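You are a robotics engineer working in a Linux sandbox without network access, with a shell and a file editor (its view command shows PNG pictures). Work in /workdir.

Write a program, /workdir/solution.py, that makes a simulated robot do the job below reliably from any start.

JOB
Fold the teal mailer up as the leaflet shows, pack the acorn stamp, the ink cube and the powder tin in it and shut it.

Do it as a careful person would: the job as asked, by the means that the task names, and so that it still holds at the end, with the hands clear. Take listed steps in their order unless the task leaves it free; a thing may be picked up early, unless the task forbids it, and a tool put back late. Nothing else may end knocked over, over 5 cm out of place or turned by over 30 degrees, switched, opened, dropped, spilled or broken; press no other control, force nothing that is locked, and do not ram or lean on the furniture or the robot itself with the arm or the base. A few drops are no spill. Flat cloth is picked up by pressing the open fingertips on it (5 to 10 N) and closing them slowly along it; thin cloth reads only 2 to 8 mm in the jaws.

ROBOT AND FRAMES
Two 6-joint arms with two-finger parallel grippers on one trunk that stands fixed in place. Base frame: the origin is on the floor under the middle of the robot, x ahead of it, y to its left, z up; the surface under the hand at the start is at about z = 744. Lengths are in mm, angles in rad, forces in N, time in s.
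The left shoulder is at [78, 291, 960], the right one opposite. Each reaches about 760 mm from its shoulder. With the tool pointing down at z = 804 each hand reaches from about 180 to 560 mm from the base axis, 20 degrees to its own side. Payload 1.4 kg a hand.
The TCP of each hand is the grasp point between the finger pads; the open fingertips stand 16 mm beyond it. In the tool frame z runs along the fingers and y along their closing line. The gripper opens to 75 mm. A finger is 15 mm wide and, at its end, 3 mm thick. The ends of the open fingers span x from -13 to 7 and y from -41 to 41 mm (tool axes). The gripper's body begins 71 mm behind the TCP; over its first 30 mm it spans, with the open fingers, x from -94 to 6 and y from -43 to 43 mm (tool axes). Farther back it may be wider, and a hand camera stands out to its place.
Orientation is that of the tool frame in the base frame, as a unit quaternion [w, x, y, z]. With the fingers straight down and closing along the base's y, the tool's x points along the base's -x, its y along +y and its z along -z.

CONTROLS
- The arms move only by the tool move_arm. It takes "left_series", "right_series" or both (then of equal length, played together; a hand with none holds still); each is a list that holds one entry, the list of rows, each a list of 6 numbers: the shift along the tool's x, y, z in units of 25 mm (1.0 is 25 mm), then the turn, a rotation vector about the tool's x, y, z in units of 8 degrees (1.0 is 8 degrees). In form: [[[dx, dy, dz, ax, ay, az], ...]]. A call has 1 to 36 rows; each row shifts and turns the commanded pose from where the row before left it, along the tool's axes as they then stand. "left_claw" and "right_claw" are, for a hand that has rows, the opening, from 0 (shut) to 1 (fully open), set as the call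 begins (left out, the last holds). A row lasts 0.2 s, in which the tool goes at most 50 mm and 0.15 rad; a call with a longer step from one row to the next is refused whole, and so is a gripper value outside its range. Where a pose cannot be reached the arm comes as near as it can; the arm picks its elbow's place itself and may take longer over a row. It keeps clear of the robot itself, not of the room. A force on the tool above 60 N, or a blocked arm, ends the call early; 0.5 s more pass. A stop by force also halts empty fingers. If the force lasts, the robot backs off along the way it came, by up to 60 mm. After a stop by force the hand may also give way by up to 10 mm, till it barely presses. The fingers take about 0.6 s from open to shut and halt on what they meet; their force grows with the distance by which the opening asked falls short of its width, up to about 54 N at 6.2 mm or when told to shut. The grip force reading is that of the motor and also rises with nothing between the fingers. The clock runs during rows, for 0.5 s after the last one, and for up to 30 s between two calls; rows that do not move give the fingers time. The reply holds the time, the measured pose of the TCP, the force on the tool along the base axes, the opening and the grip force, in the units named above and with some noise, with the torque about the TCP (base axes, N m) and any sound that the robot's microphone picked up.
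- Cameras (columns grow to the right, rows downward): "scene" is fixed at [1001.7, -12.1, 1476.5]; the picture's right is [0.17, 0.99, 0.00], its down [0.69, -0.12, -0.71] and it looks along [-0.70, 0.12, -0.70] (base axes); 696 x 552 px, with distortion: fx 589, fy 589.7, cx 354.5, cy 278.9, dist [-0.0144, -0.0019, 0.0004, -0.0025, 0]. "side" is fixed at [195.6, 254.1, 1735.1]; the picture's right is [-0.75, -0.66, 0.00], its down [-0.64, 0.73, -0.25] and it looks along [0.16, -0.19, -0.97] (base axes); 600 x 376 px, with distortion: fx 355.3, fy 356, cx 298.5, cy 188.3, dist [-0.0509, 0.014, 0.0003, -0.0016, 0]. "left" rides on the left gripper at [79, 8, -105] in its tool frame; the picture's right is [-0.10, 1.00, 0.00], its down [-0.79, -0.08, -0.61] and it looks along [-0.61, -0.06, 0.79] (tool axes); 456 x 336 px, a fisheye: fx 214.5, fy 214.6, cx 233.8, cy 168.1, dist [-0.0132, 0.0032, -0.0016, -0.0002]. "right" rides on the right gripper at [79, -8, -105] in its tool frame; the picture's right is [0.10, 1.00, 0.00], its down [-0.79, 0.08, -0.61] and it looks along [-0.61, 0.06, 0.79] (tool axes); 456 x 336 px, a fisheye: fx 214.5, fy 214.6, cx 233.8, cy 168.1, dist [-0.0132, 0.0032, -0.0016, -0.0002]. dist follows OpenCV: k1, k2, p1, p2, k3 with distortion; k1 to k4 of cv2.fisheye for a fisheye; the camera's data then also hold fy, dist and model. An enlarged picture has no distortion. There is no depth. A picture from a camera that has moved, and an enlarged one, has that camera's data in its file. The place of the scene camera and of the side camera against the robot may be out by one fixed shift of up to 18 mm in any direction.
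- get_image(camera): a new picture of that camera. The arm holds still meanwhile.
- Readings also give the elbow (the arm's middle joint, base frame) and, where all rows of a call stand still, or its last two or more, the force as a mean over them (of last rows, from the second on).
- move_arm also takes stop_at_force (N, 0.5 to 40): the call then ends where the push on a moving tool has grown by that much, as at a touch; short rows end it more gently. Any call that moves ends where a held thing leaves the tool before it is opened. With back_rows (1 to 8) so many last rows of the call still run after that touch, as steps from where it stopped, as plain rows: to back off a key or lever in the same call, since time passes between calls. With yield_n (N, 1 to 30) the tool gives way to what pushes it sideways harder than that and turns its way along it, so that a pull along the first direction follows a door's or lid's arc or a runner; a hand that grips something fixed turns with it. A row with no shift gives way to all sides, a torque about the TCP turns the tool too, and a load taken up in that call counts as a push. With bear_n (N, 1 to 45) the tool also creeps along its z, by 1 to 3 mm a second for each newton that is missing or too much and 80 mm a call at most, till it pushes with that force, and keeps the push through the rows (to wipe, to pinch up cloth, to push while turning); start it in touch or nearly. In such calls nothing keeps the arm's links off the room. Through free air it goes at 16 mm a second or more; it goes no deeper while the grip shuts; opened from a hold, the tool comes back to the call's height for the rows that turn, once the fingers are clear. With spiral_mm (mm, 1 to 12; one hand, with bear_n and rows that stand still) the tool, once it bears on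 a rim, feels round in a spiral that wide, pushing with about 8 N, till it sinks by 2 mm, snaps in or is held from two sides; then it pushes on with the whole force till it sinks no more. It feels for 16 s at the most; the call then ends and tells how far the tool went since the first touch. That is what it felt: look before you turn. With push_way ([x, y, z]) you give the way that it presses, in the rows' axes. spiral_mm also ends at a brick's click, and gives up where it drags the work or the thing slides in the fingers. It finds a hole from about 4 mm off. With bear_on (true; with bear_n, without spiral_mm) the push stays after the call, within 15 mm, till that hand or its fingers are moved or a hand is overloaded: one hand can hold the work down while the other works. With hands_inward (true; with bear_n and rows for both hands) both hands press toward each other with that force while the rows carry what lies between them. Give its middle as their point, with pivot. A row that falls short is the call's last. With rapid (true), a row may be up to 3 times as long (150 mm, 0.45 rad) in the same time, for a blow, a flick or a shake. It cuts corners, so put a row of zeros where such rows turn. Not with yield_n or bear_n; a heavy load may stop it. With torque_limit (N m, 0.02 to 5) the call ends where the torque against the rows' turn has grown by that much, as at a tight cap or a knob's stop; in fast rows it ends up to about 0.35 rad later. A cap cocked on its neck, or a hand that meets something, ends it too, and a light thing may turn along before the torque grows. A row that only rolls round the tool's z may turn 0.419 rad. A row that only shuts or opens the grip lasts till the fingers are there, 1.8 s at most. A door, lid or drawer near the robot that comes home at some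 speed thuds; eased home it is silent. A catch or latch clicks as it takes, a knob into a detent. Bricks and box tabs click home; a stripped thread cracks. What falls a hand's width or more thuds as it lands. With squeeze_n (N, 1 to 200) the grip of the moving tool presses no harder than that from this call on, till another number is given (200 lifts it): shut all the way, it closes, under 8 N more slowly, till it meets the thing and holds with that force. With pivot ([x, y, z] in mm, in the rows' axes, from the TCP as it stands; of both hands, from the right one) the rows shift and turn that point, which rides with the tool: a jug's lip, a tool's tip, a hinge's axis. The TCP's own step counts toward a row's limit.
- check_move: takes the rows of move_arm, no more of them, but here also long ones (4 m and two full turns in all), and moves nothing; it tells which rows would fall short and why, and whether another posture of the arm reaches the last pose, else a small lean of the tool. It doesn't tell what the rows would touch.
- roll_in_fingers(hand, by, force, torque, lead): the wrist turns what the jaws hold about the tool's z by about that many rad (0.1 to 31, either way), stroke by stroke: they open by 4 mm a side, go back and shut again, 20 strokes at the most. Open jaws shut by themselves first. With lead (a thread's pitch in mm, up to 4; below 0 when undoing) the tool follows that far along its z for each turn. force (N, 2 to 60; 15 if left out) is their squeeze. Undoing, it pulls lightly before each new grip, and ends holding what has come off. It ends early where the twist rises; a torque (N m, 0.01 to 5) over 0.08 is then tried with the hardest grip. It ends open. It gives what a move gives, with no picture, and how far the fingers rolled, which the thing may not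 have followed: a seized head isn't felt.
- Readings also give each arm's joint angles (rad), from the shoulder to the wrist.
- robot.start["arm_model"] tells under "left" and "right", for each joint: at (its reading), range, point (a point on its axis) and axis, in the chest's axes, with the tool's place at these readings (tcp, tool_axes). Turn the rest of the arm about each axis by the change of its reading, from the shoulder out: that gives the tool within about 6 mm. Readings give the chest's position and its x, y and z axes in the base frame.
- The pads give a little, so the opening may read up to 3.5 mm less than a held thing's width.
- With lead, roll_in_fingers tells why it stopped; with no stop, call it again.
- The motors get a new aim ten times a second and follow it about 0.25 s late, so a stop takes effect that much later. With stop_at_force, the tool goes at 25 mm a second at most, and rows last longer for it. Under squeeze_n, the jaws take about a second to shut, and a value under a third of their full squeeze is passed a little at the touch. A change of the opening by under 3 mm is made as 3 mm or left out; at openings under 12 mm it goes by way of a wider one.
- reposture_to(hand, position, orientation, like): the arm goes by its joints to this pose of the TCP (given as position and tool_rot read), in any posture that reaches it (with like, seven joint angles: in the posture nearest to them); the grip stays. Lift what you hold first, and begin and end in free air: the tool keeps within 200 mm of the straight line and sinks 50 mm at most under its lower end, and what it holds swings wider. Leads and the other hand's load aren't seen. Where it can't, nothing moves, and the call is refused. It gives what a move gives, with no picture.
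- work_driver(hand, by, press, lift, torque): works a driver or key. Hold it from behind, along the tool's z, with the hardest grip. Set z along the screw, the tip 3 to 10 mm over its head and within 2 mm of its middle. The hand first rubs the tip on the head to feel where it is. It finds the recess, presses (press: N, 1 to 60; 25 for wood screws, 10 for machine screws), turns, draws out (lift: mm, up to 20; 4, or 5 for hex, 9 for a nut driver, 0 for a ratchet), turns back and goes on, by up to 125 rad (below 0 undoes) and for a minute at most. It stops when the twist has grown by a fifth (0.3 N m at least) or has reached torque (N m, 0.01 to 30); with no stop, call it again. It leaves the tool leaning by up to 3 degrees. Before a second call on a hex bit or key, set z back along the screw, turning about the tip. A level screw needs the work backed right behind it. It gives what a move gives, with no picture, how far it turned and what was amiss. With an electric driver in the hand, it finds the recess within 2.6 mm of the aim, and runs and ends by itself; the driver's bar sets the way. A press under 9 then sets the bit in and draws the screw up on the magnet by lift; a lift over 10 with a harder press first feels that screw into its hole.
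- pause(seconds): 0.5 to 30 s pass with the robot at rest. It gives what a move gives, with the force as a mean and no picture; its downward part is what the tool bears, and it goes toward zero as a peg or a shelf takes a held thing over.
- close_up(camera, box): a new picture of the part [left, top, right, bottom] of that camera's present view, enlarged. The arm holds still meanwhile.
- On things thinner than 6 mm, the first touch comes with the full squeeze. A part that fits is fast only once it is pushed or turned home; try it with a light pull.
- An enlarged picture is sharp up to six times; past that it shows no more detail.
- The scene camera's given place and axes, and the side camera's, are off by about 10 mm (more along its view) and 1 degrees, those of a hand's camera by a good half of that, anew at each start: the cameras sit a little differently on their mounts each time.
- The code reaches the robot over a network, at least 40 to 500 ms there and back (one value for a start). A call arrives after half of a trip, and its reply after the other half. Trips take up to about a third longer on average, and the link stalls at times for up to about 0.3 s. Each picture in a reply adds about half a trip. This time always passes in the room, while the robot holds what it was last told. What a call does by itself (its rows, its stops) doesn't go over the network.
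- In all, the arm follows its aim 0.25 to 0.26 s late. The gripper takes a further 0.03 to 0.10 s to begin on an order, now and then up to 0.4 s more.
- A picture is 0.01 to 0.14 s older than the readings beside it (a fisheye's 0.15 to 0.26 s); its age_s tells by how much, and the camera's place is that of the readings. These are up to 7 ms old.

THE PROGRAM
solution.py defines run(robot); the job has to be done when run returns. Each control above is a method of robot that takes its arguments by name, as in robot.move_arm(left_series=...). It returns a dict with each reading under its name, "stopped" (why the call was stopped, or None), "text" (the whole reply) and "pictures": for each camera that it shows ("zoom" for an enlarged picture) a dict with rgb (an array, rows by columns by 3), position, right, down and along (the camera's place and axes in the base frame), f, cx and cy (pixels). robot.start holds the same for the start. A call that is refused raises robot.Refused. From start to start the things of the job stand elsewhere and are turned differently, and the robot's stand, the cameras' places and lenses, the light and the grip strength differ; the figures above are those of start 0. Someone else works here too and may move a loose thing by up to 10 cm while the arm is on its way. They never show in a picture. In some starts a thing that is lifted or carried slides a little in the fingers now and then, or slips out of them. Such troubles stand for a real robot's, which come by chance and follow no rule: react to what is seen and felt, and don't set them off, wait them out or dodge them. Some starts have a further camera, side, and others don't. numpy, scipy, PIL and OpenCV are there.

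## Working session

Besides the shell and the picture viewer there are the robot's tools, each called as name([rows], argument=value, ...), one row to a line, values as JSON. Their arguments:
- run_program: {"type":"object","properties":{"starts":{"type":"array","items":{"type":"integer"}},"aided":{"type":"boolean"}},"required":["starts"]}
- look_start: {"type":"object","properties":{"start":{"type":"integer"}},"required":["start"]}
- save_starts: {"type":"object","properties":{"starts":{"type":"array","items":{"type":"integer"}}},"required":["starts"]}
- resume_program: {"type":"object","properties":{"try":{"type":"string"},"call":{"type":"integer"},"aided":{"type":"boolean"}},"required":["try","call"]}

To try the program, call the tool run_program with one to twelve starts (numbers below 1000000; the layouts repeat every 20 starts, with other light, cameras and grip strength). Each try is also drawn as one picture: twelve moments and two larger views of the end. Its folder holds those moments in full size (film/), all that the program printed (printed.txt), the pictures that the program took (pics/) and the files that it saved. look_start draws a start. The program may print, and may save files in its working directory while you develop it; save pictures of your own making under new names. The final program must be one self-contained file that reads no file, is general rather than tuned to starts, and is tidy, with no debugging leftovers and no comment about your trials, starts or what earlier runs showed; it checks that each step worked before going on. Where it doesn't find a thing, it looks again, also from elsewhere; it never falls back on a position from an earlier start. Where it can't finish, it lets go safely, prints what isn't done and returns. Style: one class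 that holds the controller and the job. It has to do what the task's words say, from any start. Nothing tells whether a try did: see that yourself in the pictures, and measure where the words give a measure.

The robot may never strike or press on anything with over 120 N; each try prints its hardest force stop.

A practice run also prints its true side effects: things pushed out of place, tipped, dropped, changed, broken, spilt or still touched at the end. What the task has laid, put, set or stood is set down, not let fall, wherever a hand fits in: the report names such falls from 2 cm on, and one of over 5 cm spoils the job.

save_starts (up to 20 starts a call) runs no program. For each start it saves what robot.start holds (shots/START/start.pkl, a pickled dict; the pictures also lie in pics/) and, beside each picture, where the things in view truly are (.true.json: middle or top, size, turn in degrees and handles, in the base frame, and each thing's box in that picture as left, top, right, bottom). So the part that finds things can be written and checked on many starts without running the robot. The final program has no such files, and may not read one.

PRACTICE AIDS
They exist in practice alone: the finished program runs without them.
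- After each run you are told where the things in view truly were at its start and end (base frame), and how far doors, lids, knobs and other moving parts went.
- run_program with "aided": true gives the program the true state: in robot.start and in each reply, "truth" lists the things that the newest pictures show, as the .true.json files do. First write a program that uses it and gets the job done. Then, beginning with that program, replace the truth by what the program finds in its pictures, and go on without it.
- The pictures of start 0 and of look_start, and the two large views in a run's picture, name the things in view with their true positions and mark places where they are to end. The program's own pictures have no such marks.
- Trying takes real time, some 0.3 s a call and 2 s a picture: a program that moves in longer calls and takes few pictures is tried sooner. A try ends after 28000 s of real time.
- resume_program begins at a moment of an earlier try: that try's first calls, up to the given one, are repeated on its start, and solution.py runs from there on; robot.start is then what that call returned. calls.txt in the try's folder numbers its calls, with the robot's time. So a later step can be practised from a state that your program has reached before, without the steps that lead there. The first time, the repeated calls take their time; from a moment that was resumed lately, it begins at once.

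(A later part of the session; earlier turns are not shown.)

```bash
cd /workdir && cat dev/job.py
```

```text
from lib import *
rad=np.radians;TIP=np.array([0,0,16.]);V=lambda *a:np.array(a,float);Z=V(0,0,1)
def tool(lx,ly,cam): return frame([np.tan(rad(lx)),np.tan(rad(ly)),-1],x=[*cam,0])
class J(Ctl):
    def __init__(s,robot):
        super().__init__(robot);s.done=[];s.locate();s.R={};s.tip={}
    def locate(s):
        s.image('scene');s.C,s.Q=s.M();s.C[2]=s.start['truth'][0]['centre'][2]
    def use(s,h,R,tip=TIP): s.R[h]=R;s.tip[h]=tip
    def T(s,h,p,F=None,at=None):
        R=s.Q@s.R[h];P=s.C+s.Q@np.array(p,float)
        return (P-R@s.tip[h],R) if F is None else s.loaded(h,P-R@s.tip[h],R,s.Q@np.array(F,float),P if at is None else s.C+s.Q@at)
    def tp(s,h): p,R=s.pose(h);return s.Q.T@(p+R@s.tip[h]-s.C)
    def to(s,h,*P,**k): return s.move(**{h:[s.T(h,p) for p in P]},**k)
    def sl(s,h,tag): print(' ',tag,*s.tp(h).round().astype(int),'F',*(s.Q.T@s.F(h)).round().astype(int),'|',end='');s.ang()
    def need(s,**k):
        d={''.join(w[0] for w in n.split()):t.get('now') for n,t in s.truth.items()}
        for n,(a,b) in k.items():
            if not a<=d[n]<=b: print('FAIL',n,d[n]);raise Blocked()
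    def pic(s,p=(0,0,40),r=170): s.zoom('side',s.C+s.Q@V(*p),r,'c')
    def touch(s,h):
        z=s.tp(h)[2];s.rel(h,[0,0,-z-1],v=6);c=-1
        for _ in range(8):
            z=s.tp(h)[2];s.rel(h,[0,0,-3]);c-=3
            if z-s.tp(h)[2]<1.3: break
        z=s.tp(h)[2];return z+.15*(z-c)
    def hold(s,h,x,y,n=30,ly=0,z=60,lx=35,cam=(1,0),F=(0,0)):
        k=1 if h=='right' else -1
        s.use(h,tool(-lx*k,ly,(k*cam[0],cam[1])));s.to(h,(x,y,z),(x,y,15),claw=0);z=s.touch(h);s.held=V(x,y,z)
        s.move(**{h:[s.T(h,s.held,V(*F,-n)*t) for t in(.3,.6,1)]},v=12);s.sl(h,'hold')
    def unhold(s,h,d=40): s.to(h,s.held,v=15);s.to(h,s.held+d*Z)
    def park(s,*hs):
        s.move(**{h:[(V(300,400 if h=='left' else -300,950),tool(0,0,(-1,0)))] for h in hs})
    def pad(s,h,R,u,claw):
        s.use(h,R,TIP+V(0,-37.5*claw*np.sign(R[:2,1]@u),0))
    def needle(s,h,E,u,cam,r,ang,push,lift,tilt=8):
        s.pad(h,tool(tilt*u[0],tilt*u[1],cam),u,.7);E=V(*E,0);u=V(*u,0)
        s.to(h,E-11*u+60*Z,E-11*u+12*Z,claw=.7);E[2]=z=s.touch(h)
        s.move(**{h:[s.T(h,E-11*u+3*Z),s.T(h,E-9*u,-4*Z),s.T(h,E,-4*Z+7*u),s.T(h,E,push*u-2*Z)]},v=6);s.sl(h,'push %.1f'%z)
        P=[]
        for t in rad(np.arange(2,ang+1,2)):
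            d=u*np.cos(t)-Z*np.sin(t);n=u*np.sin(t)+Z*np.cos(t)
            P.append(s.T(h,E+r*u-r*d,push*d+lift*n))
        for p in P[:10],P[10:]: s.move(**{h:p},v=8);s.sl(h,'up')
        s.to(h,E+r*u-(r+12)*d,v=15);s.sl(h,'off');return z
    def sweep(s,h,O,u,r,a,b,deep,lift,R=None,gap=0,**k):
        """O hinge point, u way from the flat edge to the hinge, r edge radius"""
        O=V(*O,0);u=V(*u,0);P=[]
        for t in np.linspace(a,b,int(abs(a-b)/8)+2):
            t=rad(t);d=u*np.cos(t)-Z*np.sin(t);n=u*np.sin(t)+Z*np.cos(t)
            f=s.R[h][:,2];f=unit(u*(f@u)+Z*f[2])
            p=O-(r+gap)*d+deep*(f if f@n<0 else d)-1.5*n
            P.append(s.T(h,p,lift*n+lift*max(0,np.cos(t))*d))
        s.move(**{h:P},v=15,**k);s.sl(h,b)
    def front0(s):
        h='left';s.park(*H);s.hold('right',30,85,30,5)
        s.needle(h,(-45,-111.5),(0,1),(-1,0),165.5,56,8,2)
    def front1(s):
        h='left';X=-45;s.pad(h,tool(0,28,(-1,0)),(0,1),.6)
        s.sweep(h,(X,54),(0,1),165.5,56,14,0,0,gap=14,claw=.6)
        s.sweep(h,(X,54),(0,1),165.5,14,56,26,2)
        def W(b,g):
            s.use(h,tool(0,90-g,(-1,0)));b,g=rad([b,g]);return s.T(h,(X,54-108*np.cos(b)-31*np.cos(g),108*np.sin(b)+31*np.sin(g)))
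        s.move(left=[W(62,62)]*4,claw=0);s.sl(h,'pinch')
        s.move(left=[W(b,g) for b,g in zip(np.linspace(60,28,5),np.linspace(62,80,5))],v=15);s.sl(h,'half');s.unhold('right',30);s.to('right',(200,30,120))
        s.move(left=[W(b,g) for b,g in zip(np.linspace(24,0,4),np.linspace(82,90,4))]+[W(0,g) for g in(100,110,120,100,90)],v=15);s.sl(h,'flat')
        s.locate();s.hold('right',135,0,42,8,lx=36,cam=(0,-1))
        s.move(left=[W(0,65)],v=15);s.move(left=[s.cmd[h]]*3,claw=.5)
    def front2(s):
        h='left';X=-25;s.locate();s.to(h,(X,-90,75));s.pad(h,tool(22,10,(-1,0)),(0,1),.5);s.to(h,(X,-105,75),(X,-105,25))
        s.sweep(h,(X,-54),(0,1),57.5,50,135,16,4)
        P=lambda r,t,f:s.T(h,(X,-54-r*np.cos(rad(t)),3+r*np.sin(rad(t))),-f*Z+V(0,4*np.sin(rad(t))*(f>0),0))
        for A in [(145,15)],[(160,25)],[(168,35)],[(169,37)]: s.move(left=[P(45,t,f) for t,f in A],v=6);s.sl(h,A[-1])
        s.move(left=[P(45,t,0) for t in(140,110,80)],v=12);s.to(h,(X,-70,100));s.sl(h,'done');s.need(fw=(70,100))
    def back(s):
        h='left';s.locate()
        s.pad(h,tool(15,0,(1,0)),(0,-1),.8);s.to(h,(-107,100,110),(-107,212,90),(-107,212,35),claw=.8)
        s.sweep(h,(-100,54),(0,-1),151,20,80,20,2)
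        def W(b,g,f=0,m=0):
            s.use(h,tool(15,g-90,(1,0)));b,g=rad([b,g]);p=V(-100,54+58*np.cos(b),58*np.sin(b))
            return s.T(h,p+68*V(0,np.cos(g),np.sin(g)),m*V(0,-np.sin(b),np.cos(b))-f*Z,p+25*Z)
        s.move(left=[W(83,83,0,4)]*4,claw=0);s.sl(h,'pinch')
        for A in [(100,98,0,4),(115,110,0,5),(130,115,0,7)],[(145,108,3,9)],[(158,98,12,9)],[(166,90,22,9)],[(150,90,0,6),(130,85,0,4),(110,80,0,2),(100,78)]: s.move(left=[W(*a) for a in A],v=8);s.sl(h,A[-1])
        s.move(left=[s.cmd[h]]*3,claw=.6);s.rel(h,s.Q@V(-70,0,30));s.to(h,(-200,0,140));s.sl(h,'done');s.pic();s.need(bw=(75,100));s.unhold('right',90)
    def ears(s,k):
        h,o=H[::-1] if k>0 else H
        s.use(h,tool(-25*k,0,(0,-1)));s.to(h,(200*k,-20,110),claw=0);s.locate();s.hold(o,-25*k,0,35,8,z=90)
        def P(j,t,d=4):
            z=np.interp(t,[-10,105,166],[12,30,24])+2*(d>6)
            if d!=7 and d!=30: s.use(h,tool(-36*k,np.interp(t,[50,120],[0,18] if j>0 else [10,0]),(k,0)))
            t=rad(t);e=V(k*np.cos(t),-j*np.sin(t),0);n=V(-k*np.sin(t),-j*np.cos(t),0)
            return s.T(h,V(92.4*k,55*j,z)+(37*e if t>0 else 50*e-V(13*k,0,0))-d*n,2*n)
        s.use(h,tool(-60*k,0,(0,-1)));s.to(h,(190*k,90,60),(160*k,115,20))
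        s.move(**{h:[P(1,-40,30)]+[P(1,t,7) for t in np.linspace(-40,85,10)]},v=12);s.sl(h,'ear');s.to(h,(135*k,70,24),(175*k,70,60),(175*k,60,80));s.sl(h,'off')
        for j,a in (1,15),(-1,-40):
            s.use(h,tool(-36*k,0,(k,0)));s.to(h,(165*k,60*j,70),(152*k,(70-a)*j,25))
            s.move(**{h:[P(j,a,20)]+[P(j,t) for t in np.linspace(a,166,20)]},v=12);s.sl(h,'ear');s.shot();s.move(**{h:[P(j,t) for t in(140,110,80,55)]},v=15);s.to(h,(150*k,10*j,40),(160*k,0,70));s.sl(h,'off')
        s.image(h,'h')
        s.need(llw=(-10,10),rlw=(-10,10),**{h[0]+'fe':(75,100),h[0]+'be':(75,100)})
        if k<0: s.unhold(o,80)
    def nudge(s,k):
        h,o=H[::-1] if k>0 else H
        s.locate();s.use(h,tool(-36*k,0,(k,0)));s.to(h,(170*k,-60,45),(130*k,-90,45),(75*k,-90,42));s.to(h,(75*k,-52,42),v=12);s.sl(h,'nudge')
        s.to(h,(75*k,-80,42),(150*k,-80,60),(200*k,0,80))
        s.use(h,tool(-68*k,0,(0,-1)));s.to(h,(190*k,80,60),(150*k,88,28),(78*k,88,28));s.to(h,(78*k,50,28),v=12);s.sl(h,'nudge')
        s.to(h,(78*k,80,28),(150*k,85,28),(190*k,60,80))
    def side1(s,k):
        h,o=H[::-1] if k>0 else H
        s.locate();Y=-4
        s.use(h,tool(0,0,(0,-1)));s.to(h,(230*k,Y,90))
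        if k<0: s.hold(o,-25*k,0,35,8,z=90)
        for tilt,push in (8,8),(13,8),(4,7):
            s.needle(h,(218*k,Y),(-k,0),(0,-1),64,56,push,1.6,tilt)
            if sum(s.truth[h+n]['now'] for n in(' outer wall',' wall top',' inner wall'))>9: break
        s.pad(h,tool(-25*k,12,(0,-1)),(-k,0),.6)
        s.sweep(h,(154*k,-8),(-k,0),64,56,20,15,0,gap=18,claw=.6)
        s.sweep(h,(154*k,-8),(-k,0),64,24,62,22,1.6)
        def W(a,g,T=0):
            s.use(h,tool(-k*(90-g),15,(0,-1)));a,g=rad([a,g]);return s.T(h,(k*(95.7+58.3*np.cos(a)+42*np.cos(g)),-8,58.3*np.sin(a)+42*np.sin(g)),T*V(k*np.cos(a),0,np.sin(a)))
        s.move(**{h:[W(3,65)]*4},claw=0);s.sl(h,'pinch')
        for A in [(3,70,-6),(3,90,-8),(3,112,-8)],[(30,112,-3),(55,112,0),(80,112,0)],[(40,90)]: s.move(**{h:[W(*a) for a in A]},v=10);s.sl(h,A[-1])
        s.move(**{h:[s.cmd[h]]*3},claw=.5);s.rel(h,s.cmd[h][1][:,2]*-40);s.sl(h,'off')
    def side2(s,k):
        h,o=H[::-1] if k>0 else H
        def P(x,z,tilt,fx=0,fz=0):
            s.use(h,tool(-tilt*k,20,(0,-1)));return s.T(h,(k*x,-8,z),V(-k*fx,0,-fz))
        s.move(**{h:[P(200,100,10),P(190,60,10)]},claw=0);s.sl(h,'low')
        for A in [(150,58,10,2),(135,55,10,4,3)],[(128,40,10,4,6)],[(130,25,10,5,8)],[(132,16,10,7,9)],[(130,30,10),(130,60,10),(160,75,10)]:
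            s.move(**{h:[P(*a) for a in A]},v=8);s.sl(h,A[-1])
        s.use(h,tool(-45*k,20,(0,-1)));s.to(h,(190*k,-8,60),(180*k,-8,12));s.sweep(h,(95.7*k,-8),(-k,0),60,20,92,14,2);s.sweep(h,(95.7*k,-8),(-k,0),60,92,35,14,0);s.to(h,(190*k,-8,30))
    def side3(s,k):
        h,o=H[::-1] if k>0 else H
        s.locate();s.pad(h,tool(-45*k,22,(0,-1)),(-k,0),.75);s.to(h,(230*k,-10,120),(215*k,-10,28),claw=.75)
        for t,c,x,z in (45,.75,150,28),(45,.75,128,28),(40,.72,113,37),(35,.7,98,40),(20,.65,98,35),(10,.56,98,30),(3,.42,98,28),(0,.28,97,28):
            s.pad(h,tool(-t*k,15,(0,-1)),(-k,0),c);s.to(h,(x*k,-5,z),v=8,claw=c);s.sl(h,s.last[h+'_finger_gap'])
        s.use(h,s.R[h]);s.heard='';s.move(**{h:[s.T(h,(92.4*k,-5,28))]*4},claw=0);s.sl(h,'sq');s.move(**{h:[s.cmd[h]]*3},claw=0,squeeze_n=10)
        s.to(h,(92.4*k,-5,0),v=5);s.sl(h,'slide');s.to(h,(92.4*k,-5,12),claw=.35,squeeze_n=200)
        s.to(h,(92.4*k,-15,80),(200*k,-15,100));s.sl(h,'off')
        if 'click' not in s.heard: raise Blocked()
        s.unhold(o,80)
    def lidf(s,g): g=rad(g);return V(0,-np.cos(g),np.sin(g)),V(0,-np.sin(g),-np.cos(g))
    def wall(s):
        h='right';s.locate();s.use(h,tool(0,28,(0,-1)));s.to(h,(92.4,-45,100),claw=.5);s.to(h,(92.4,-12,25));s.move(right=[s.cmd[h]]*4,claw=0)
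        s.move(right=[s.T(h,(92.4,-12,25),-30*Z)],v=8);s.sl(h,'wall')
    def LP(s,F=(0,0,0)): s.use('left',tool(20,0,(1,0)));return s.T('left',(-68,54,58+66),F)
    def hook(s):
        h='left';s.locate();s.pad(h,tool(20,0,(1,0)),(0,-1),.8)
        P=lambda g,x,d=0,f=2:s.T(h,V(x,54,58)+90*s.lidf(g)[0]-20*Z+V(0,d,0),f*s.lidf(g)[1])
        s.to(h,(-200,20,130),claw=.8);s.move(left=[P(135,-165,28,0),P(135,-102,28,0)]);s.sl(h,'behind');s.shot()
        s.move(left=[P(g,-102) for g in(120,105,90)],v=10);s.sl(h,'up');s.move(left=[P(90,-68,0)],v=10);s.sl(h,'in')
        s.move(left=[s.LP((0,-2,0))]*4,claw=0);s.sl(h,'pinch');s.move(left=[s.LP((0,-2,-22))],v=8);s.sl(h,'press');s.shot()
        h='right';s.to(h,(92.4,-12,25));s.move(right=[s.cmd[h]]*3,claw=.5);s.to(h,(92.4,-55,90),(190,-45,100));s.sl(h,'free')
    def CL(s,g,c,r=-30,f=0,m=0,d=0,x=0):
        u,n=s.lidf(g);ph=rad(75);X=V(1,0,0);s.use('right',frame(-u*np.cos(ph)-X*np.sin(ph),x=X))
        return s.T('right',V(84.4+r,54,58)+55*u+(d-37.5*c)*n,m*n-f*Z-x*X)
    def clamp(s):
        h='right';s.locate()
        def P(t,c,d=-8,r=36,f=7):
            t=rad(t);return s.CL(90,c,r*np.cos(t)+d*np.sin(t),0,f*np.cos(t),r*np.sin(t)-d*np.cos(t),f*np.sin(t))
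        s.move(right=[P(0,0,20,100,0),P(0,0,20,f=0)],claw=0);s.sl(h,'behind')
        for t,c in (0,0),(30,0),(60,.4),(90,.8),(120,.8),(145,.6): s.move(right=[P(t,c)],left=[s.LP((2*np.sin(rad(t)),-2+2*np.cos(rad(t)),-22))],v=10,claw=dict(left=0,right=c));s.sl(h,t);s.shot('',[(90,65)])
        for c in .3,0,0: s.move(right=[s.CL(90,c,d=30*c)],claw=c);s.sl(h,c)
        s.need(rlw=(150,180));s.move(right=[s.CL(90,0,f=18,m=4)],left=[s.LP()],v=10);s.sl(h,'up')
        h='left';s.move(left=[s.cmd[h]]*3,claw=.5);s.to(h,(-175,54,140));s.sl(h,'free')
    def wing(s):
        h='left';s.locate()
        def P(g,t,d=-5,r=36):
            u,m=s.lidf(g);t=rad(t);x=V(-1,0,0);s.use(h,frame(-u-x,x=x));e=x*np.cos(t)+m*np.sin(t);n=m*np.cos(t)-x*np.sin(t)
            return s.T(h,V(-84.4,54,58)+58*u+r*e-d*n,6*n*(d<0))
        s.move(left=[P(90,0,25,100),P(90,0,25)],claw=0);s.sl(h,'behind')
        for A in (15,30,45),(60,75,90,95): s.move(left=[P(90,t) for t in A],v=10);s.sl(h,A[-1])
        for g,f in (75,14),(62,10),(50,8): s.move(left=[P(g,95)],right=[s.CL(g,0,f=f,m=2)],v=10);s.sl(h,g)
        s.shot();s.to(h,(-130,5,95));s.use(h,tool(20,0,(-1,0)));s.to(h,(-140,-5,130),(-140,-5,200));s.sl(h,'off')
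    def tuck(s):
        h='left';s.locate();X=-25
        def P(g,t,c,lean,d=0,r=40,f=5):
            s.pad(h,tool(20,lean,(-1,0)),(0,1),c);e,n=s.lidf(g-t);return s.T(h,V(X,54,58)+105*s.lidf(g)[0]+r*e-d*n,f*n)
        s.move(left=[P(52,0,1,-10,25,f=0)],claw=1);s.sl(h,'above');s.shot('',[(180,5)])
        for t in 20,45,70,95: s.move(left=[P(52,t,1,0,3)],right=[s.CL(50,0,f=6,m=-4*np.cos(rad(t)))],v=10);s.sl(h,t)
        s.shot('',[(180,5)])
        def W(g,lean,c=.55,f=0):
            s.use(h,tool(20,lean,(-1,0)));return s.T(h,V(X,54,58)+105*s.lidf(g)[0]+32*V(0,np.sin(rad(lean)),-np.cos(rad(lean))),-f*Z)
        for c in .8,.7: s.move(left=[W(52,6,f=4)],claw=c,v=8);s.sl(h,c)
        s.shot('',[(180,5)]);s.move(right=[s.CL(52,0)]);s.move(right=[s.cmd['right']]*3,claw=.3);s.sl('right','open')
        s.move(right=[s.CL(52,0,r=50)],v=12);s.sl('right','out');s.move(right=[s.CL(70,0,r=110)]);s.move(left=[W(50,6,f=4)],claw=.55)
        for g,l in (42,15),(34,23),(26,30),(20,32): s.move(left=[W(g,l,f=4)],v=8);s.sl(h,g);s.shot('',[(180,5)])
STAGES='front0 front1 front2 back ears:-1 ears:1 nudge:1 side1:1 side2:1 side3:1 side1:-1 side2:-1 side3:-1 wall hook clamp wing tuck'.split()
def run(robot): stages(resume(robot,J),STAGES)
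```

```bash
cd /workdir && cat dev/lib.py && cat dev/sim.py && cat dev/s dev/l solution.py dev/t_off.py dev/t_cal.py
```

```text
import numpy as np, cv2, pickle, os
from kin import *
np.set_printoptions(precision=1,suppress=True,linewidth=200)
def unit(v): v=np.array(v,float); return v/np.linalg.norm(v)
def frame(z,x=None,y=None):
    z=unit(z)
    if x is not None: x=unit(np.array(x,float)-z*np.dot(x,z)); y=np.cross(z,x)
    else: y=unit(np.array(y,float)-z*np.dot(y,z)); x=np.cross(y,z)
    return np.column_stack([x,y,z])
def project(c,P):
    P=np.atleast_2d(P)-c['position']
    x,y,z=P@c['right'],P@c['down'],P@c['along']
    m=c.get('model');d=c.get('dist')
    if m=='fisheye':
        r=np.hypot(x,y)+1e-9;t=np.arctan2(r,z);t2=t*t
        k=t*(1+t2*(d[0]+t2*(d[1]+t2*(d[2]+t2*d[3]))))/r
        a,b=x*k,y*k
    else:
        a,b=x/z,y/z
        if m=='radial':
            r2=a*a+b*b;k=1+r2*(d[0]+r2*(d[1]+r2*d[4]))
            a,b=a*k+2*d[2]*a*b+d[3]*(r2+2*a*a),b*k+d[2]*(r2+2*b*b)+2*d[3]*a*b
    return np.column_stack([c['f']*a+c['cx'],c.get('fy',c['f'])*b+c['cy']])
H=('left','right')
class Blocked(Exception): pass
class Ctl:
    def __init__(s,robot,start=None):
        s.r=robot;st=start or robot.start;s.start=st;s.last=dict(robot.start)
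        s.arm={h:Arm(st['arm_model'][h],np.array(st['chest position'])) for h in H}
        s.cmd={h:s.pose(h) for h in H};s.n=0;s.truth={};s.note(robot.start);s.ns=0;s.log=[]
    def __getstate__(s):
        d=dict(s.__dict__);d.pop('r');return d
    def note(s,r):
        for k,v in r.items():
            if k!='pictures': s.last[k]=v
        for t in r.get('truth') or []: s.truth[t['name'].replace('teal mailer','').strip()]=t
    def call(s,name,**k):
        r=getattr(s.r,name)(**k);s.n+=1;s.note(r);return r
    def pose(s,h): return np.array(s.last[h+'_position']),quat(s.last[h+'_tool_rot'])
    def q(s,h): return np.array(s.last[h+'_joint angles'])[[0,1,3,4,5,6]]
    def F(s,h): return np.array(s.last[h+'_force'])
    def interp(s,h,way,v,w):
        p,R=s.cmd[h];out=[];base=s.arm[h].pt[0]
        def split(p,R):
            a=np.cross([0,0,-1],R[:,2]);n=np.linalg.norm(a);a=a/max(n,1e-9)*np.arctan2(n,-R[2,2])
            x=rotv(-a)@R[:,0];nat=np.arctan2(*(p-base)[1::-1])+np.pi
            return a,nat+(np.arctan2(x[1],x[0])-nat+np.pi)%(2*np.pi)-np.pi
        for p1,R1 in way:
            p1=np.array(p1,float);R1=R if R1 is None else R1
            (a,r),(a1,r1)=split(p,R),split(p1,R1)
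            n=max(1,int(np.ceil(max(np.linalg.norm(p1-p)/v,1.1*np.hypot(np.linalg.norm(a1-a),r1-r)/w)-1e-6)))
            for t in np.arange(1,n+1)/n:
                out.append((p+(p1-p)*t,rotv(a+(a1-a)*t)@rotv([0,0,r+(r1-r)*t])@np.diag([1.,-1,-1])))
            p,R=p1,R1
        return out
    def move(s,left=None,right=None,v=30,w=.13,claw=None,**kw):
        paths={h:s.interp(h,x,v,w) for h,x in(('left',left),('right',right)) if x is not None}
        n=max(map(len,paths.values()))
        for h,P in paths.items():
            P+=[P[-1]]*(n-len(P))
            q=s.q(h);bad=0
            for p,R in P:
                q,e=s.arm[h].ik(p,R,q);bad=max(bad,e)
            if bad>1: print('!! unreachable',h,round(bad,1),np.round(q,2).tolist())
            if bad>15: raise Blocked()
        i=0
        while i<n:
            a=dict(kw);kept={h:s.cmd[h] for h in H if h not in paths}
            for h,P in paths.items():
                p,R=s.cmd[h];rows=[]
                for p1,R1 in P[i:i+36]:
                    rows.append(np.r_[R.T@(p1-p)/25,np.degrees(logr(R.T@R1))/8].tolist());p,R=p1,R1
                a[h+'_series']=[rows];s.cmd[h]=(p,R)
                if claw is not None: a[h+'_claw']=claw[h] if isinstance(claw,dict) else claw
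            r=s.call('move_arm',**a)
            s.log.append((dict(s.cmd),{k:v for k,v in r.items() if k not in('pictures','truth')},list(paths),kw))
            for l in r['text'].split('\n'):
                if 'out of reach' in l: print('!!',s.n,l[:10],l[55:230]);raise Blocked()
                if l.startswith('heard'): print('  ',l);s.heard=l
            if r['stopped']:
                print('  STOP',r['stopped'][:60])
                for h in H: s.cmd[h]=s.pose(h)
                if 'held thing' not in r['stopped']: raise Blocked()
                s.move(**{h:[c] for h,c in kept.items()},v=12)
                i+=int(r['stopped'].split()[3])-1
                return s.move(**{h:P[i:] for h,P in paths.items()},v=v,w=w,claw=claw,**kw)
            i+=36
        return r
    def go(s,h,p,R=None,**k): return s.move(**{h:[(p,R)]},**k)
    def rel(s,h,d,**k): return s.go(h,s.cmd[h][0]+np.array(d,float),**k)
    def show(s,h,tag=''):
        p,R=s.pose(h)
        print(f'[{s.n}] {tag} t={s.last["clock"]}',h,p,'err',p-s.cmd[h][0],np.degrees(logr(R@s.cmd[h][1].T)),'F',s.F(h),'gap',s.last[h+'_finger_gap'],s.last['stopped'] or '')
    def cam(s,name):
        c=s.start['pictures'][name]
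        if name in H:
            p0,R0=np.array(s.start[name+'_position']),quat(s.start[name+'_tool_rot']);p,R=s.pose(name);Q=R@R0.T
            c=dict(c,position=p+Q@(c['position']-p0),right=Q@c['right'],down=Q@c['down'],along=Q@c['along'])
        return c
    def zoom(s,name,P,rad,tag=None):
        c=s.cam(name);u,v=project(c,P)[0];r=rad*c['f']/np.linalg.norm(P-c['position'])
        hh,ww=c['rgb'].shape[:2];a=r*ww/hh
        b=[int(max(0,u-a)),int(max(0,v-r)),int(min(ww,u+a)),int(min(hh,v+r))]
        z=s.call('close_up',camera=name,box=b)['pictures']['zoom']
        if tag: s.save(z,tag)
        return z
    def image(s,name,tag=None):
        z=s.call('get_image',camera=name)['pictures'][name]
        if tag: s.save(z,tag)
        return z
    def save(s,z,tag):
        s.ns+=1;cv2.imwrite(f's{s.ns:03d}_{tag}.png',z['rgb'][:,:,::-1])
        pickle.dump((z,dict(s.last)),open(f's{s.ns:03d}_{tag}.pkl','wb'))
    def M(s):
        t=s.truth[''];a=np.radians(t['yaw'])
        return np.array(t['centre'],float),rotv([0,0,a])
    def ang(s,full=False):
        d={''.join(w[0] for w in k.split()):round(t['now']) for k,t in s.truth.items() if 'now' in t}
        t=s.truth[''];d.update(zip(['X','Y','Z','yaw','tilt'],map(round,t['centre']+[t['yaw'],t['tilt']])))
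        old={} if full else getattr(s,'old',{});ch={k:v for k,v in d.items() if abs(v-old.get(k,0))>1};s.old={**old,**ch}
        print('',*[f'{k}={v}' for k,v in ch.items()],'{'+s.r.flush()+'}' if type(s.r).__name__=='Sim' else '')
    def shot(s,*a,**k):
        if type(s.r).__name__=='Sim': s.r.shot(*a,**k)
    K=np.array([280,280,280,14.5,12,8.])*1000
    def loaded(s,h,p,R,F,at=None):
        """command that leaves the tool at p,R while it pushes with F at point at"""
        q,e=s.arm[h].ik(p,R,s.q(h));p0,R0,J=s.arm[h].jac(q)
        F=np.array(F,float);T=np.cross((at if at is not None else p)-p,F)
        p1,R1=s.arm[h].fk(q+J.T@np.r_[F,T]/s.K)
        return p+p1-p0,R1@R0.T@R

def resume(robot,cls):
    import glob
    if not robot.start.get('clock'): return cls(robot)
    for f in sorted(glob.glob('/workdir/runs/*/ck_*_%s.pkl'%robot.start['clock']))[::-1]:
        d=pickle.load(open(f,'rb'))
        if np.abs(np.subtract(d['last']['left_position'],robot.start['left_position'])).max()<1:
            c=cls.__new__(cls);c.__dict__.update(d);c.r=robot;c.log=[];c.note(robot.start);return c
    raise SystemExit('no checkpoint')
def stages(c,names):
    for n in names:
        if n in c.done: continue
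        print('==',n,'from call',c.n);a=n.split(':')
        try: getattr(c,a[0])(*map(int,a[1:]))
        except Blocked: c.pic(r=260);break
        c.done.append(n)
        c.call('pause',seconds=.5);c.ang(True)
        d=c.__getstate__();d['log']=[];pickle.dump(d,open(f'ck_{c.n}_{c.last["clock"]}.pkl','wb'))
    print('== end at call',c.n);pickle.dump((c.log,c.arm),open('log.pkl','wb'))
"""offline MuJoCo replica. usage: sim.py [-p x,y,yaw] [-f stage] [-t stage] [-q]   (exp.run is played; -f resumes before that stage)"""
import sys,mujoco,time,io,contextlib,glob
from lib import *
import col,dry
from scipy.spatial import ConvexHull
S=lambda a,k=1e-3:' '.join('%.6g'%x for x in np.ravel(a)*k)
def rect(a,b,c,d): return [(a,c),(b,c),(b,d),(a,d)]
def panels():
    P={'':(None,None,None,0,[rect(-87.3,87.3,-54,54)]+[rect(87.3*k,95.7*k,*y) for k in(-1,1) for y in((-54,-40),(-17,17),(40,54))]+[rect(91.5*k,95.7*k,-40,40) for k in(-1,1)])}
    P['front wall']=('',(0,-54),(-1,0),187,[rect(-93.7,93.7,-111.5,-54)])
    P['back wall']=('',(0,54),(1,0),187,[rect(-93.7,93.7,54,112)])
    P['lid']=('back wall',(0,112),(1,0),171,[rect(-85.5,85.5,112,217)])
    P['tuck flap']=('lid',(0,217),(1,0),161,[[(-80.5,217),(80.5,217),(80.5,248),(74,263.5),(58.5,270),(-58.5,270),(-74,263.5),(-80.5,248)]])
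    for n,k in('left ',-1),('right ',1):
        m=lambda p,j=1:[(k*x,j*y) for x,y in p]
        P[n+'lid wing']=('lid',(84.4*k,0),(0,-k),96,[m([(84.4,210),(134,194),(134,160),(120,136),(100,119),(84.4,114)])])
        for w,j in('front',-1),('back',1): P[n+w+' ear']=(w+' wall',(92.4*k,0),(0,-k),53,[m([(94.2,57.7),(143,60),(143,94),(118,108),(94.2,110)],j)])
        P[n+'outer wall']=('',(95.7*k,0),(0,-k),111,[m(rect(95.7,154,-55.5,55.5))])
        P[n+'wall top']=(n+'outer wall',(154*k,0),(0,-k),108,[m(rect(154,160.6,-51,51))])
        P[n+'inner wall']=(n+'wall top',(160.6*k,0),(0,-k),102,[m([(160.6,-51),(217,-48.5),(217,48.5),(160.6,51)]),m(rect(217,220.1,20,38)),m(rect(217,220.1,-38,-20))])
    return P
PAN=panels()
def mesh(A,pts): A.append(f'<mesh name="m{len(A)}" vertex="{S(pts)}"/>');return f'type="mesh" mesh="m{len(A)-1}"'
def build(arms,x,y,yaw,z,items):
    A=[];act=[];eq=[]
    def pan(n):
        par,o,ax,L,polys=PAN[n];s=f'<body name="p{n}"'+(f' pos="{S([x,y,z+.1])}" euler="0 0 {yaw}"><freejoint/>' if par is None else f'><joint name="{n}" pos="{S([*o,0])}" axis="{S([*ax,0],1)}" armature="3e-4" damping="{L*4e-5}" frictionloss="{L*.135e-3}" solreffriction=".004 1" solimpfriction=".99 .99 .001" stiffness="1" range="-120 178"/>')
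        for i,p in enumerate(polys):
            t=1.4 if 'inner' in n and i else 1.5
            s+=f'<geom name="{"".join(w[0] for w in n.split()) or "floor"}{"tab" if t<1.5 else ""}#{i}" {mesh(A,[(*q,h) for q in p for h in(-t,t)])} density="180" friction=".45" contype="1" conaffinity="15"/>'
        return s+''.join(pan(c) for c in PAN if PAN[c][0]==n)+'</body>'
    W=pan('')
    for h,bit in zip(H,(2,4)):
        a=arms[h];F=dry.frames(a,a.at);cc=f'contype="{bit}" conaffinity="{14-bit}" mass="0"';c=h[0].upper()
        for j in range(6):
            W+=f'<body gravcomp="1"><inertial pos="{S(a.pt[min(j+1,5)])}" mass="{[.3,1,.7,.4,.3,.5][j]}" diaginertia=".001 .001 .001"/><joint name="{h}{j}" pos="{S(a.pt[j])}" axis="{S(a.ax[j],1)}" damping="{Ctl.K[j]*9e-5}" frictionloss="{[.6,.6,.6,.08,.06,.03][j]}" armature=".003"/>'
            act.append(f'<position joint="{h}{j}" kp="{Ctl.K[j]/1e3}"/>')
            for i,(l,p,q,ra,rb) in enumerate(col.CAP[:5]):
                if l==j-1: W+=f'<geom name="{c}{["upper","elbow","fore","j4","j5"][i]}" type="capsule" size="{(ra+rb)/2e3}" fromto="{S([F[l][0]+F[l][1]@p,F[l][0]+F[l][1]@q])}" {cc} friction=".6"/>'
        W+=f'<body name="{h}" pos="{S(a.tcp)}" quat="{S(np.roll(Rot.from_matrix(a.R0).as_quat(),1),1)}"><geom name="{c}body" type="box" pos="-.044 0 -.08" size=".05 .044 .01" {cc} friction=".6"/><geom name="{c}motor" type="capsule" fromto="-.044 0 -.1 -.044 0 -.165" size=".03" {cc}  friction=".6"/><geom name="{c}cam" type="box" pos=".088 0 -.12" size=".014 .02 .014" {cc} friction=".6"/><geom name="{c}rod" type="capsule" fromto="-.02 0 -.125 .088 0 -.12" size=".006" {cc} friction=".6"/>'
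        for k in 1,-1:
            lv=[(16,-7,0,2.5),(-11,-30,0,7),(-42,-60,1,20),(-56,-94,1,26),(-70,-94,1,27)]
            W+=f'<body gravcomp="1"><inertial pos="0 0 -.03" mass=".06" diaginertia="4e-5 4e-5 4e-5"/><joint name="{h}f{k}" type="slide" axis="0 {k} 0" range="0 .0375" damping="100" armature=".3"/>'
            for i in range(4): W+=f'<geom name="{c}{"pad" if i==0 else "fin"}{"+-"[k<0]}#{i}" {mesh(A,[(xx,k*yy,l[0]) for l in lv[i:i+2] for xx in(l[1],6.7) for yy in l[2:]])} {cc} friction="{1 if i==0 else .7}" condim="4"/>'
            W+='</body>'
        act.append(f'<position joint="{h}f1" kp="35000" forcerange="-100 100"/>');eq.append(f'<joint joint1="{h}f1" joint2="{h}f-1" solref=".004 1" solimp=".999 .999 .001"/>')
        W+='</body>'*7
    for t in items:
        sz=np.array(t['size'])/2;W+=f'<body name="{t["name"]}" pos="{S([*t["centre"][:2],z-1.5+sz[2]])}" euler="0 0 {t["yaw"]}"><freejoint/><geom name="{t["name"].split()[1]}" '+(f'type="cylinder" size="{S(sz[1:])}"' if 'tin' in t['name'] else f'type="box" size="{S(sz)}"')+' mass=".025" friction=".5" contype="8" conaffinity="15"/></body>'
    return mujoco.MjModel.from_xml_string(f'''<mujoco><option timestep=".002" cone="elliptic" impratio="100" integrator="implicitfast"/><default><geom solref=".008 1" solimp=".9 .98 .001"/></default><asset>{"".join(A)}</asset>
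<worldbody><geom name="table" type="plane" pos="0 0 {(z-1.5)/1e3}" size="1 1 1" friction=".5" contype="8" conaffinity="15"/>{W}</worldbody><equality>{"".join(eq)}</equality><actuator>{"".join(act)}</actuator></mujoco>''')
class Sim:
    Refused=ValueError
    def __init__(s,x,y,yaw,z=737,start=14,verbose=True):
        st=pickle.load(open(f'/workdir/shots/{start}/start.pkl','rb'));s.A={h:Arm(st['arm_model'][h],np.array(st['chest position'])) for h in H};s.verbose=verbose;s.z=z
        s.items=[dict(name='acorn stamp',centre=[485,-214],size=[50,38,20],yaw=34),dict(name='ink cube',centre=[522,-275],size=[36,36,18],yaw=20),dict(name='powder tin',centre=[549,-341],size=[43,43,18],yaw=0)]
        s.m=m=build(s.A,x,y,yaw,z,s.items);m.dof_armature[:6]=[.2]*3+[1e-3]*3;s.d=d=mujoco.MjData(m);mujoco.mj_setConst(m,d);s.N=list(PAN)[1:]
        s.jid=np.array([m.joint(n).id for n in s.N]);s.qa=m.jnt_qposadr[s.jid];s.L=np.array([PAN[n][3] for n in s.N])
        s.st=dict(rest=np.zeros(16),anchor=np.zeros(16),E=np.full(16,9.),P={h:s.A[h].fk(s.A[h].at) for h in H},q={h:s.A[h].at for h in H},g={h:1. for h in H},gc={h:1. for h in H},lock={h:0 for h in H})
        s.ja={h:[m.joint(f'{h}{j}').qposadr[0] for j in range(6)] for h in H}
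        for h in H: d.joint(h+'f1').qpos=d.joint(h+'f-1').qpos=.0375
        s.gn=[m.geom(i).name.split('#')[0] for i in range(m.ngeom)];s.con={};s.warn=set();s.tick({});s.base=st;s.start=dict(st,**s.rep());s.start['clock']=0;s.nshot=0
    def q(s,h): return s.d.qpos[s.ja[h]]+s.A[h].at
    def force(s,h):
        J=s.A[h].jac(s.q(h))[2];return -np.linalg.solve(J.T,Ctl.K*(s.st['q'][h]-s.q(h))-Ctl.K*.09*s.d.qvel[s.m.joint(h+'0').dofadr[0]:][:6])[:3]
    def tick(s,q1,T=.2):
        m,d,t=s.m,s.d,s.st;q0=dict(t['q']);n=int(round(T/.02));f=np.zeros(6)
        for i in range(n):
            for k,h in enumerate(H):
                if h in q1: t['q'][h]=q0[h]+(q1[h]-q0[h])*(i+1)/n
                t['gc'][h]+=np.clip((t['g'][h] or -.1)-t['gc'][h],-.033,.033)
                d.ctrl[7*k:7*k+6]=t['q'][h]-s.A[h].at;d.ctrl[7*k+6]=.0375*t['gc'][h]
            a=np.degrees(d.qpos[s.qa]);up=.5*(a-9)>np.maximum(t['rest'],0);t['anchor'][up]=.5*(a[up]-9)
            r=np.where(up,t['anchor'],np.minimum(t['rest'],t['anchor']+np.where(t['anchor']>5,.25,.5)*(a-t['anchor']+9+.25*t['anchor'])));t['rest']=r=np.where(r<0,np.maximum(r,np.minimum(0,a-t['E'])),r)
            r[np.array(['ear' in n for n in s.N])&(a<-36)&(t['anchor']==0)]=-45;t['E'][r==-45]=37
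            t['E']=np.maximum(t['E'],np.abs(a-r));m.qpos_spring[s.qa]=np.radians(r);m.jnt_stiffness[s.jid]=1.35e-3*s.L/np.radians(t['E'])*(.8+.2*np.sqrt(t['E']/30))
            for h in H:
                ii=[s.N.index(h+n) for n in(' outer wall',' wall top',' inner wall')]
                if not t['lock'][h] and a[ii[1]]>79 and a[ii].sum()>268 and a[ii[0]]<93: t['lock'][h]=1;s.snd='heard: click, click'
                if t['lock'][h]: m.qpos_spring[s.qa[ii]]=np.radians([90,82,98]);m.jnt_stiffness[s.jid[ii]]=5
            mujoco.mj_step(m,d,10)
            if i%3==0:
                for c,(g1,g2) in enumerate(d.contact.geom):
                    a,b=sorted([s.gn[g1],s.gn[g2]])
                    if b=='table' and a[0] not in 'LR' or a=='table' or all(t['lock'].values()) and a[1:] in('fe','be','w') and b[1:] in('ow','iw','wt'): continue
                    mujoco.mj_contactForce(m,d,c,f)
                    if f[0]>.25: s.con[a+'/'+b]=max(s.con.get(a+'/'+b,0),f[0])
    def rep(s,stop=None):
        d=s.d;r=dict(stopped=stop,text=s.__dict__.pop('snd',''),clock=round(d.time,1))
        for h in H:
            p,R=s.A[h].fk(s.q(h));r.update({h+'_position':p,h+'_tool_rot':np.roll(Rot.from_matrix(R).as_quat(),1),h+'_joint angles':np.insert(s.q(h),2,0),h+'_finger_gap':round(d.joint(h+'f1').qpos[0]*2e3,1),h+'_force':s.force(h),h+'_finger_force':0})
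        def thing(n,b): R=b.xmat.reshape(3,3);return dict(name=n,centre=list(b.xpos*1e3),yaw=np.degrees(np.arctan2(R[1,0],R[0,0])),tilt=np.degrees(np.arccos(min(1,R[2,2]))))
        r['truth']=[thing('teal mailer',d.body('p'))]+[dict(name='teal mailer '+n,now=round(a,1)) for n,a in zip(s.N,np.degrees(d.qpos[s.qa]).tolist())]+[dict(thing(t['name'],d.body(t['name'])),size=t['size']) for t in s.items]
        return r
    def move_arm(s,**k):
        hs=[h for h in H if h+'_series' in k];t=s.st;stop=None
        for h in hs: t['g'][h]=k.get(h+'_claw',t['g'][h])
        if 'squeeze_n' in k:
            for h in hs: s.m.actuator_forcerange[7*H.index(h)+6,0]=-2*min(50,k['squeeze_n'])
        for i in range(len(k[hs[0]+'_series'][0])):
            q={}
            for h in hs:
                r=np.array(k[h+'_series'][0][i]);p,R=t['P'][h];t['P'][h]=p+R@r[:3]*25,R@rotv(np.radians(r[3:]*8))
                assert np.linalg.norm(r[:3])<=2 and np.radians(np.linalg.norm(r[3:])*8)<=.15
                q[h],e=s.A[h].ik(*t['P'][h],t['q'][h])
                if e>2: s.warn.add('!IK')
            s.tick(q)
            B={h:col.spheres(dry.frames(s.A[h],t['q'][h]),6,75*t['g'][h]) for h in H};dd=col.pairs(*B.values())[:10,:10]
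            if dd.min()<15: s.warn.add('!ARM%d-%d'%np.unravel_index(dd.argmin(),dd.shape))
            for h in hs:
                P,r=B[h]
                if min((np.hypot(np.maximum(P[3:,:,0]-160,0),np.maximum(np.abs(P[3:,:,2]-835)-35,0))-r[3:]).min(),(np.linalg.norm(P[4:,:,:2]-s.A[h].pt[0,:2],axis=-1)-r[4:]).min()-65)<10: s.warn.add('!PLATE')
            if max(np.linalg.norm(s.force(h)) for h in hs)>65:
                stop='force';s.warn.add('!FORCE')
                for h in H: t['q'][h]=s.q(h);t['P'][h]=s.A[h].fk(s.q(h))
                break
        s.tick({},.5);return s.rep(stop)
    def flush(s):
        o=' '.join([f'{k}:{v:.0f}' for k,v in s.con.items() if k not in getattr(s,'prev',{}) or v>2*s.prev[k]+3]+sorted(s.warn));s.prev=s.con;s.con={};s.warn=set();return o
    def pause(s,seconds): s.tick({},seconds);return s.rep()
    def get_image(s,**k): return dict(s.rep(),pictures=dict(s.base['pictures'],zoom=s.base['pictures']['scene']))
    close_up=get_image
    def draw(s,az=-60,el=25,W=520,span=520):
        m,d=s.m,s.d;C=d.body('p').xpos*1e3+[0,0,90];R=d.body('p').xmat.reshape(3,3);a=np.arctan2(R[1,0],R[0,0])+np.radians(az);e=np.radians(el)
        n=np.array([np.cos(a)*np.cos(e),np.sin(a)*np.cos(e),np.sin(e)]);u=np.array([-np.sin(a),np.cos(a),0]);B=np.array([u,np.cross(u,n),n])*W/span
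        im=np.full((W*4//5,W,3),235,'u1');zb=np.full(im.shape[:2],-1e9);ball=Rot.random(40,1).apply([1,0,0])
        for g in range(1,m.ngeom):
            z=m.geom_size[g];ty=m.geom_type[g];i=m.geom_dataid[g]
            P=m.mesh_vert[m.mesh_vertadr[i]:][:m.mesh_vertnum[i]] if ty==7 else np.array([(a,b,c) for a in(-1,1) for b in(-1,1) for c in(-1,1)])*z if ty==6 else np.vstack([(ball*z[0] if ty==3 else [(z[0]*np.cos(t),z[0]*np.sin(t),0) for t in np.arange(16)*np.pi/8])+np.array([0,0,k*z[1]]) for k in(-1,1)])
            P=((P@d.geom_xmat[g].reshape(3,3).T+d.geom_xpos[g])*1e3-C)@B.T+[W/2,W*.4,0];hull=ConvexHull(P)
            c=np.array({'L':(90,90,200),'R':(200,130,90)}.get(s.gn[g][0],(130+sum(map(ord,s.gn[g]))*37%90,210,60)))
            for f,q in zip(hull.simplices,hull.equations):
                if q[2]<.02: continue
                lo=np.clip(P[f,:2].min(0),0,[W,W*.8]).astype(int);hi=np.clip(P[f,:2].max(0)+2,0,[W,W*.8]).astype(int)
                if (hi<=lo).any(): continue
                k=np.zeros((hi-lo)[::-1],'u1');cv2.fillConvexPoly(k,np.round((P[f,:2]-lo)*16).astype('i4'),1,shift=4);Y,X=np.nonzero(k);X+=lo[0];Y+=lo[1]
                D=np.clip(-(q[0]*X+q[1]*Y+q[3])/q[2],P[f,2].min(),P[f,2].max());ok=D>zb[Y,X];zb[Y[ok],X[ok]]=D[ok];im[Y[ok],X[ok]]=c*(.55+.45*(q[:3]@unit([.4,-.7,.6])))
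        return im
    def shot(s,tag='',views=((-60,25),),**k):
        for v in views: s.nshot+=1;cv2.imwrite(f'/workdir/runs/0_sim/s{s.nshot:03d}_{tag}.png',s.draw(*v,**k))
    def dump(s): return dict(st=s.st,qpos=s.d.qpos.copy(),time=s.d.time)
    def load(s,k): s.st=k['st'];s.d.qpos[:]=k['qpos'];s.d.time=k['time'];s.tick({})
if __name__=='__main__':
    import argparse,importlib
    a=argparse.ArgumentParser();a.add_argument('-p',default='374,121,-84');a.add_argument('-f');a.add_argument('-t');a.add_argument('-m',default='job');a=a.parse_args()
    job=importlib.import_module(a.m);D='/workdir/runs/0_sim';os.makedirs(D,exist_ok=True);os.chdir(D)
    for f in glob.glob('s*'): os.remove(f)
    sys.excepthook=lambda t,*a:(c.sl('left','L'),c.sl('right','R'),r.shot('fail',[(-60,25),(-150,25)])) if t is Blocked else sys.__excepthook__(t,*a)
    r=Sim(*map(float,a.p.split(',')));c=job.J(r);N=job.STAGES;c.save=lambda *a:0;t0=time.time()
    i=N.index(a.f) if a.f else 0
    if i: k,d=pickle.load(open(f'k_{a.p}_{N[i-1]}.pkl','rb'));r.load(k);c.__dict__.update(d)
    for n in N[i:N.index(a.t)+1 if a.t else None]:
        print('==',n);w=n.split(':');getattr(c,w[0])(*map(int,w[1:]));c.call('pause',seconds=.5);c.ang(n==(a.t or N[-1]))
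        d=c.__getstate__();d['log']=[];d.pop('save');pickle.dump((r.dump(),d),open(f'k_{a.p}_{n}.pkl','wb'))
    print('clock',c.last['clock'],'real',round(time.time()-t0))
#!/bin/bash
cd /workdir/dev; OMP_NUM_THREADS=1 python sim.py "$@" | sed 's/ {}//;s/ |  */ | /' | cut -c1-170 | grep -v '| *$' | grep -v '^ *$'
#!/bin/bash
cd /workdir; d=$(ls -d runs/* | sort -t/ -k2 -n | tail -1); head -${1:-30} $d/printed.txt | cut -c1-170; python dev/mont.py - 's*' ${2:-4} ${3:-420} 2>&1 | tail -1
import sys,io,contextlib,traceback
sys.path.insert(0,'/workdir/dev')
def run(robot):
    import exp
    o=io.StringIO()
    with contextlib.redirect_stdout(o):
        try: exp.run(robot)
        except Exception: print(traceback.format_exc())
    open('out.txt','w').write(o.getvalue())
    print(*o.getvalue().split('\n')[-3:],sep='\n')
import pickle,glob,time
from sol import *
from a_cal import truepose
np.set_printoptions(precision=1,suppress=True,linewidth=200)
class Rb:
    def get_image(s,camera,box=None): return dict(pictures={camera:s.c,'zoom':s.c})
    close_up=get_image
for f in sorted(glob.glob('/workdir/runs/051*/cal.pkl')):
    D,st=pickle.load(open(f,'rb'));r=Rb();r.start=st;j=Job(r);print(f);t0=time.time()
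    r.c=st['pictures']['scene'];c=j.develop(j.picture('scene'));j.seek(c,200,180);j.seek(c,15,5);print(j.estimate[36:39],np.degrees(j.estimate[39]),j.table_hue,time.time()-t0)
    j.seen=lambda c,s,n:print('%.2f/%d'%(s,n),end=' ')
    for hand in HANDS:
        E=[d for d in D if d[0]==hand and d[1] is not None];E[:2]=E[1],E[0];Zs=[]
        for h,r.c,j.readings,cmd in E:
            if 'model' not in r.c: j.find_mount(h);print(h,j.mount[h]*[1,1,1,57,57,57]);continue
            try: j.look(h,slid=1)
            except Trouble: print('X',end=' ')
            p,R=j.pose(h);z=min((p+R@[x,y,16])[2] for x in(-7,6.7) for y in(-2.5,2.5))-j.estimate[38]
            if z<15: Zs.append(z)
        C,Q=truepose(j.readings['truth']);print('\n  ',j.frame()[0]-C,'touch',np.array(Zs),'tool',j.estimate[ERRORS[h]][6:9])
    print(time.time()-t0)
from job import *
def run(robot):
    s=J(robot);s.park(*H);D=[]
    def snap(h): D.append((h,s.image(h),dict(s.last),s.cmd[h]))
    for h,k in ('left',-1),('right',1):
        s.use(h,tool(-20*k*(k>0),10,(0,-1)));s.to(h,(60*k,-20,130),claw=1);snap(h)
        D.append((h,s.call('close_up',camera=h,box=[150,100,320,225])['pictures']['zoom'],dict(s.last),s.cmd[h]))
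        for lx,ly,cam,p in [(35,5,(1,0),(30,85,70)),(35,8,(1,0),(25,0,50)),(0,8,(1,0),(45,-110,70)),(0,28,(1,0),(45,-40,110)),(36,8,(0,-1),(135,0,70)),(60,0,(0,-1),(160,100,60)),(36,0,(1,0),(150,0,70)),(8,0,(0,-1),(190,0,60)),(45,22,(0,-1),(150,0,60)),(-15,15,(0,-1),(130,0,80)),(36,8,(0,-1),(135,0,70)),(35,8,(1,0),(25,0,50))]:
            s.use(h,tool(-lx*k,ly,(k*cam[0],cam[1])));s.to(h,p,claw=0);snap(h)
            if len(D)%2:
                s.to(h,(*p[:2],15));z=s.touch(h);D.append((h,None,dict(s.last),s.cmd[h]));s.to(h,(*p[:2],z-1));snap(h);print(h,lx,ly,cam,round(z,1));s.to(h,p)
        s.park(h)
    pickle.dump((D,robot.start),open('cal.pkl','wb'))
```

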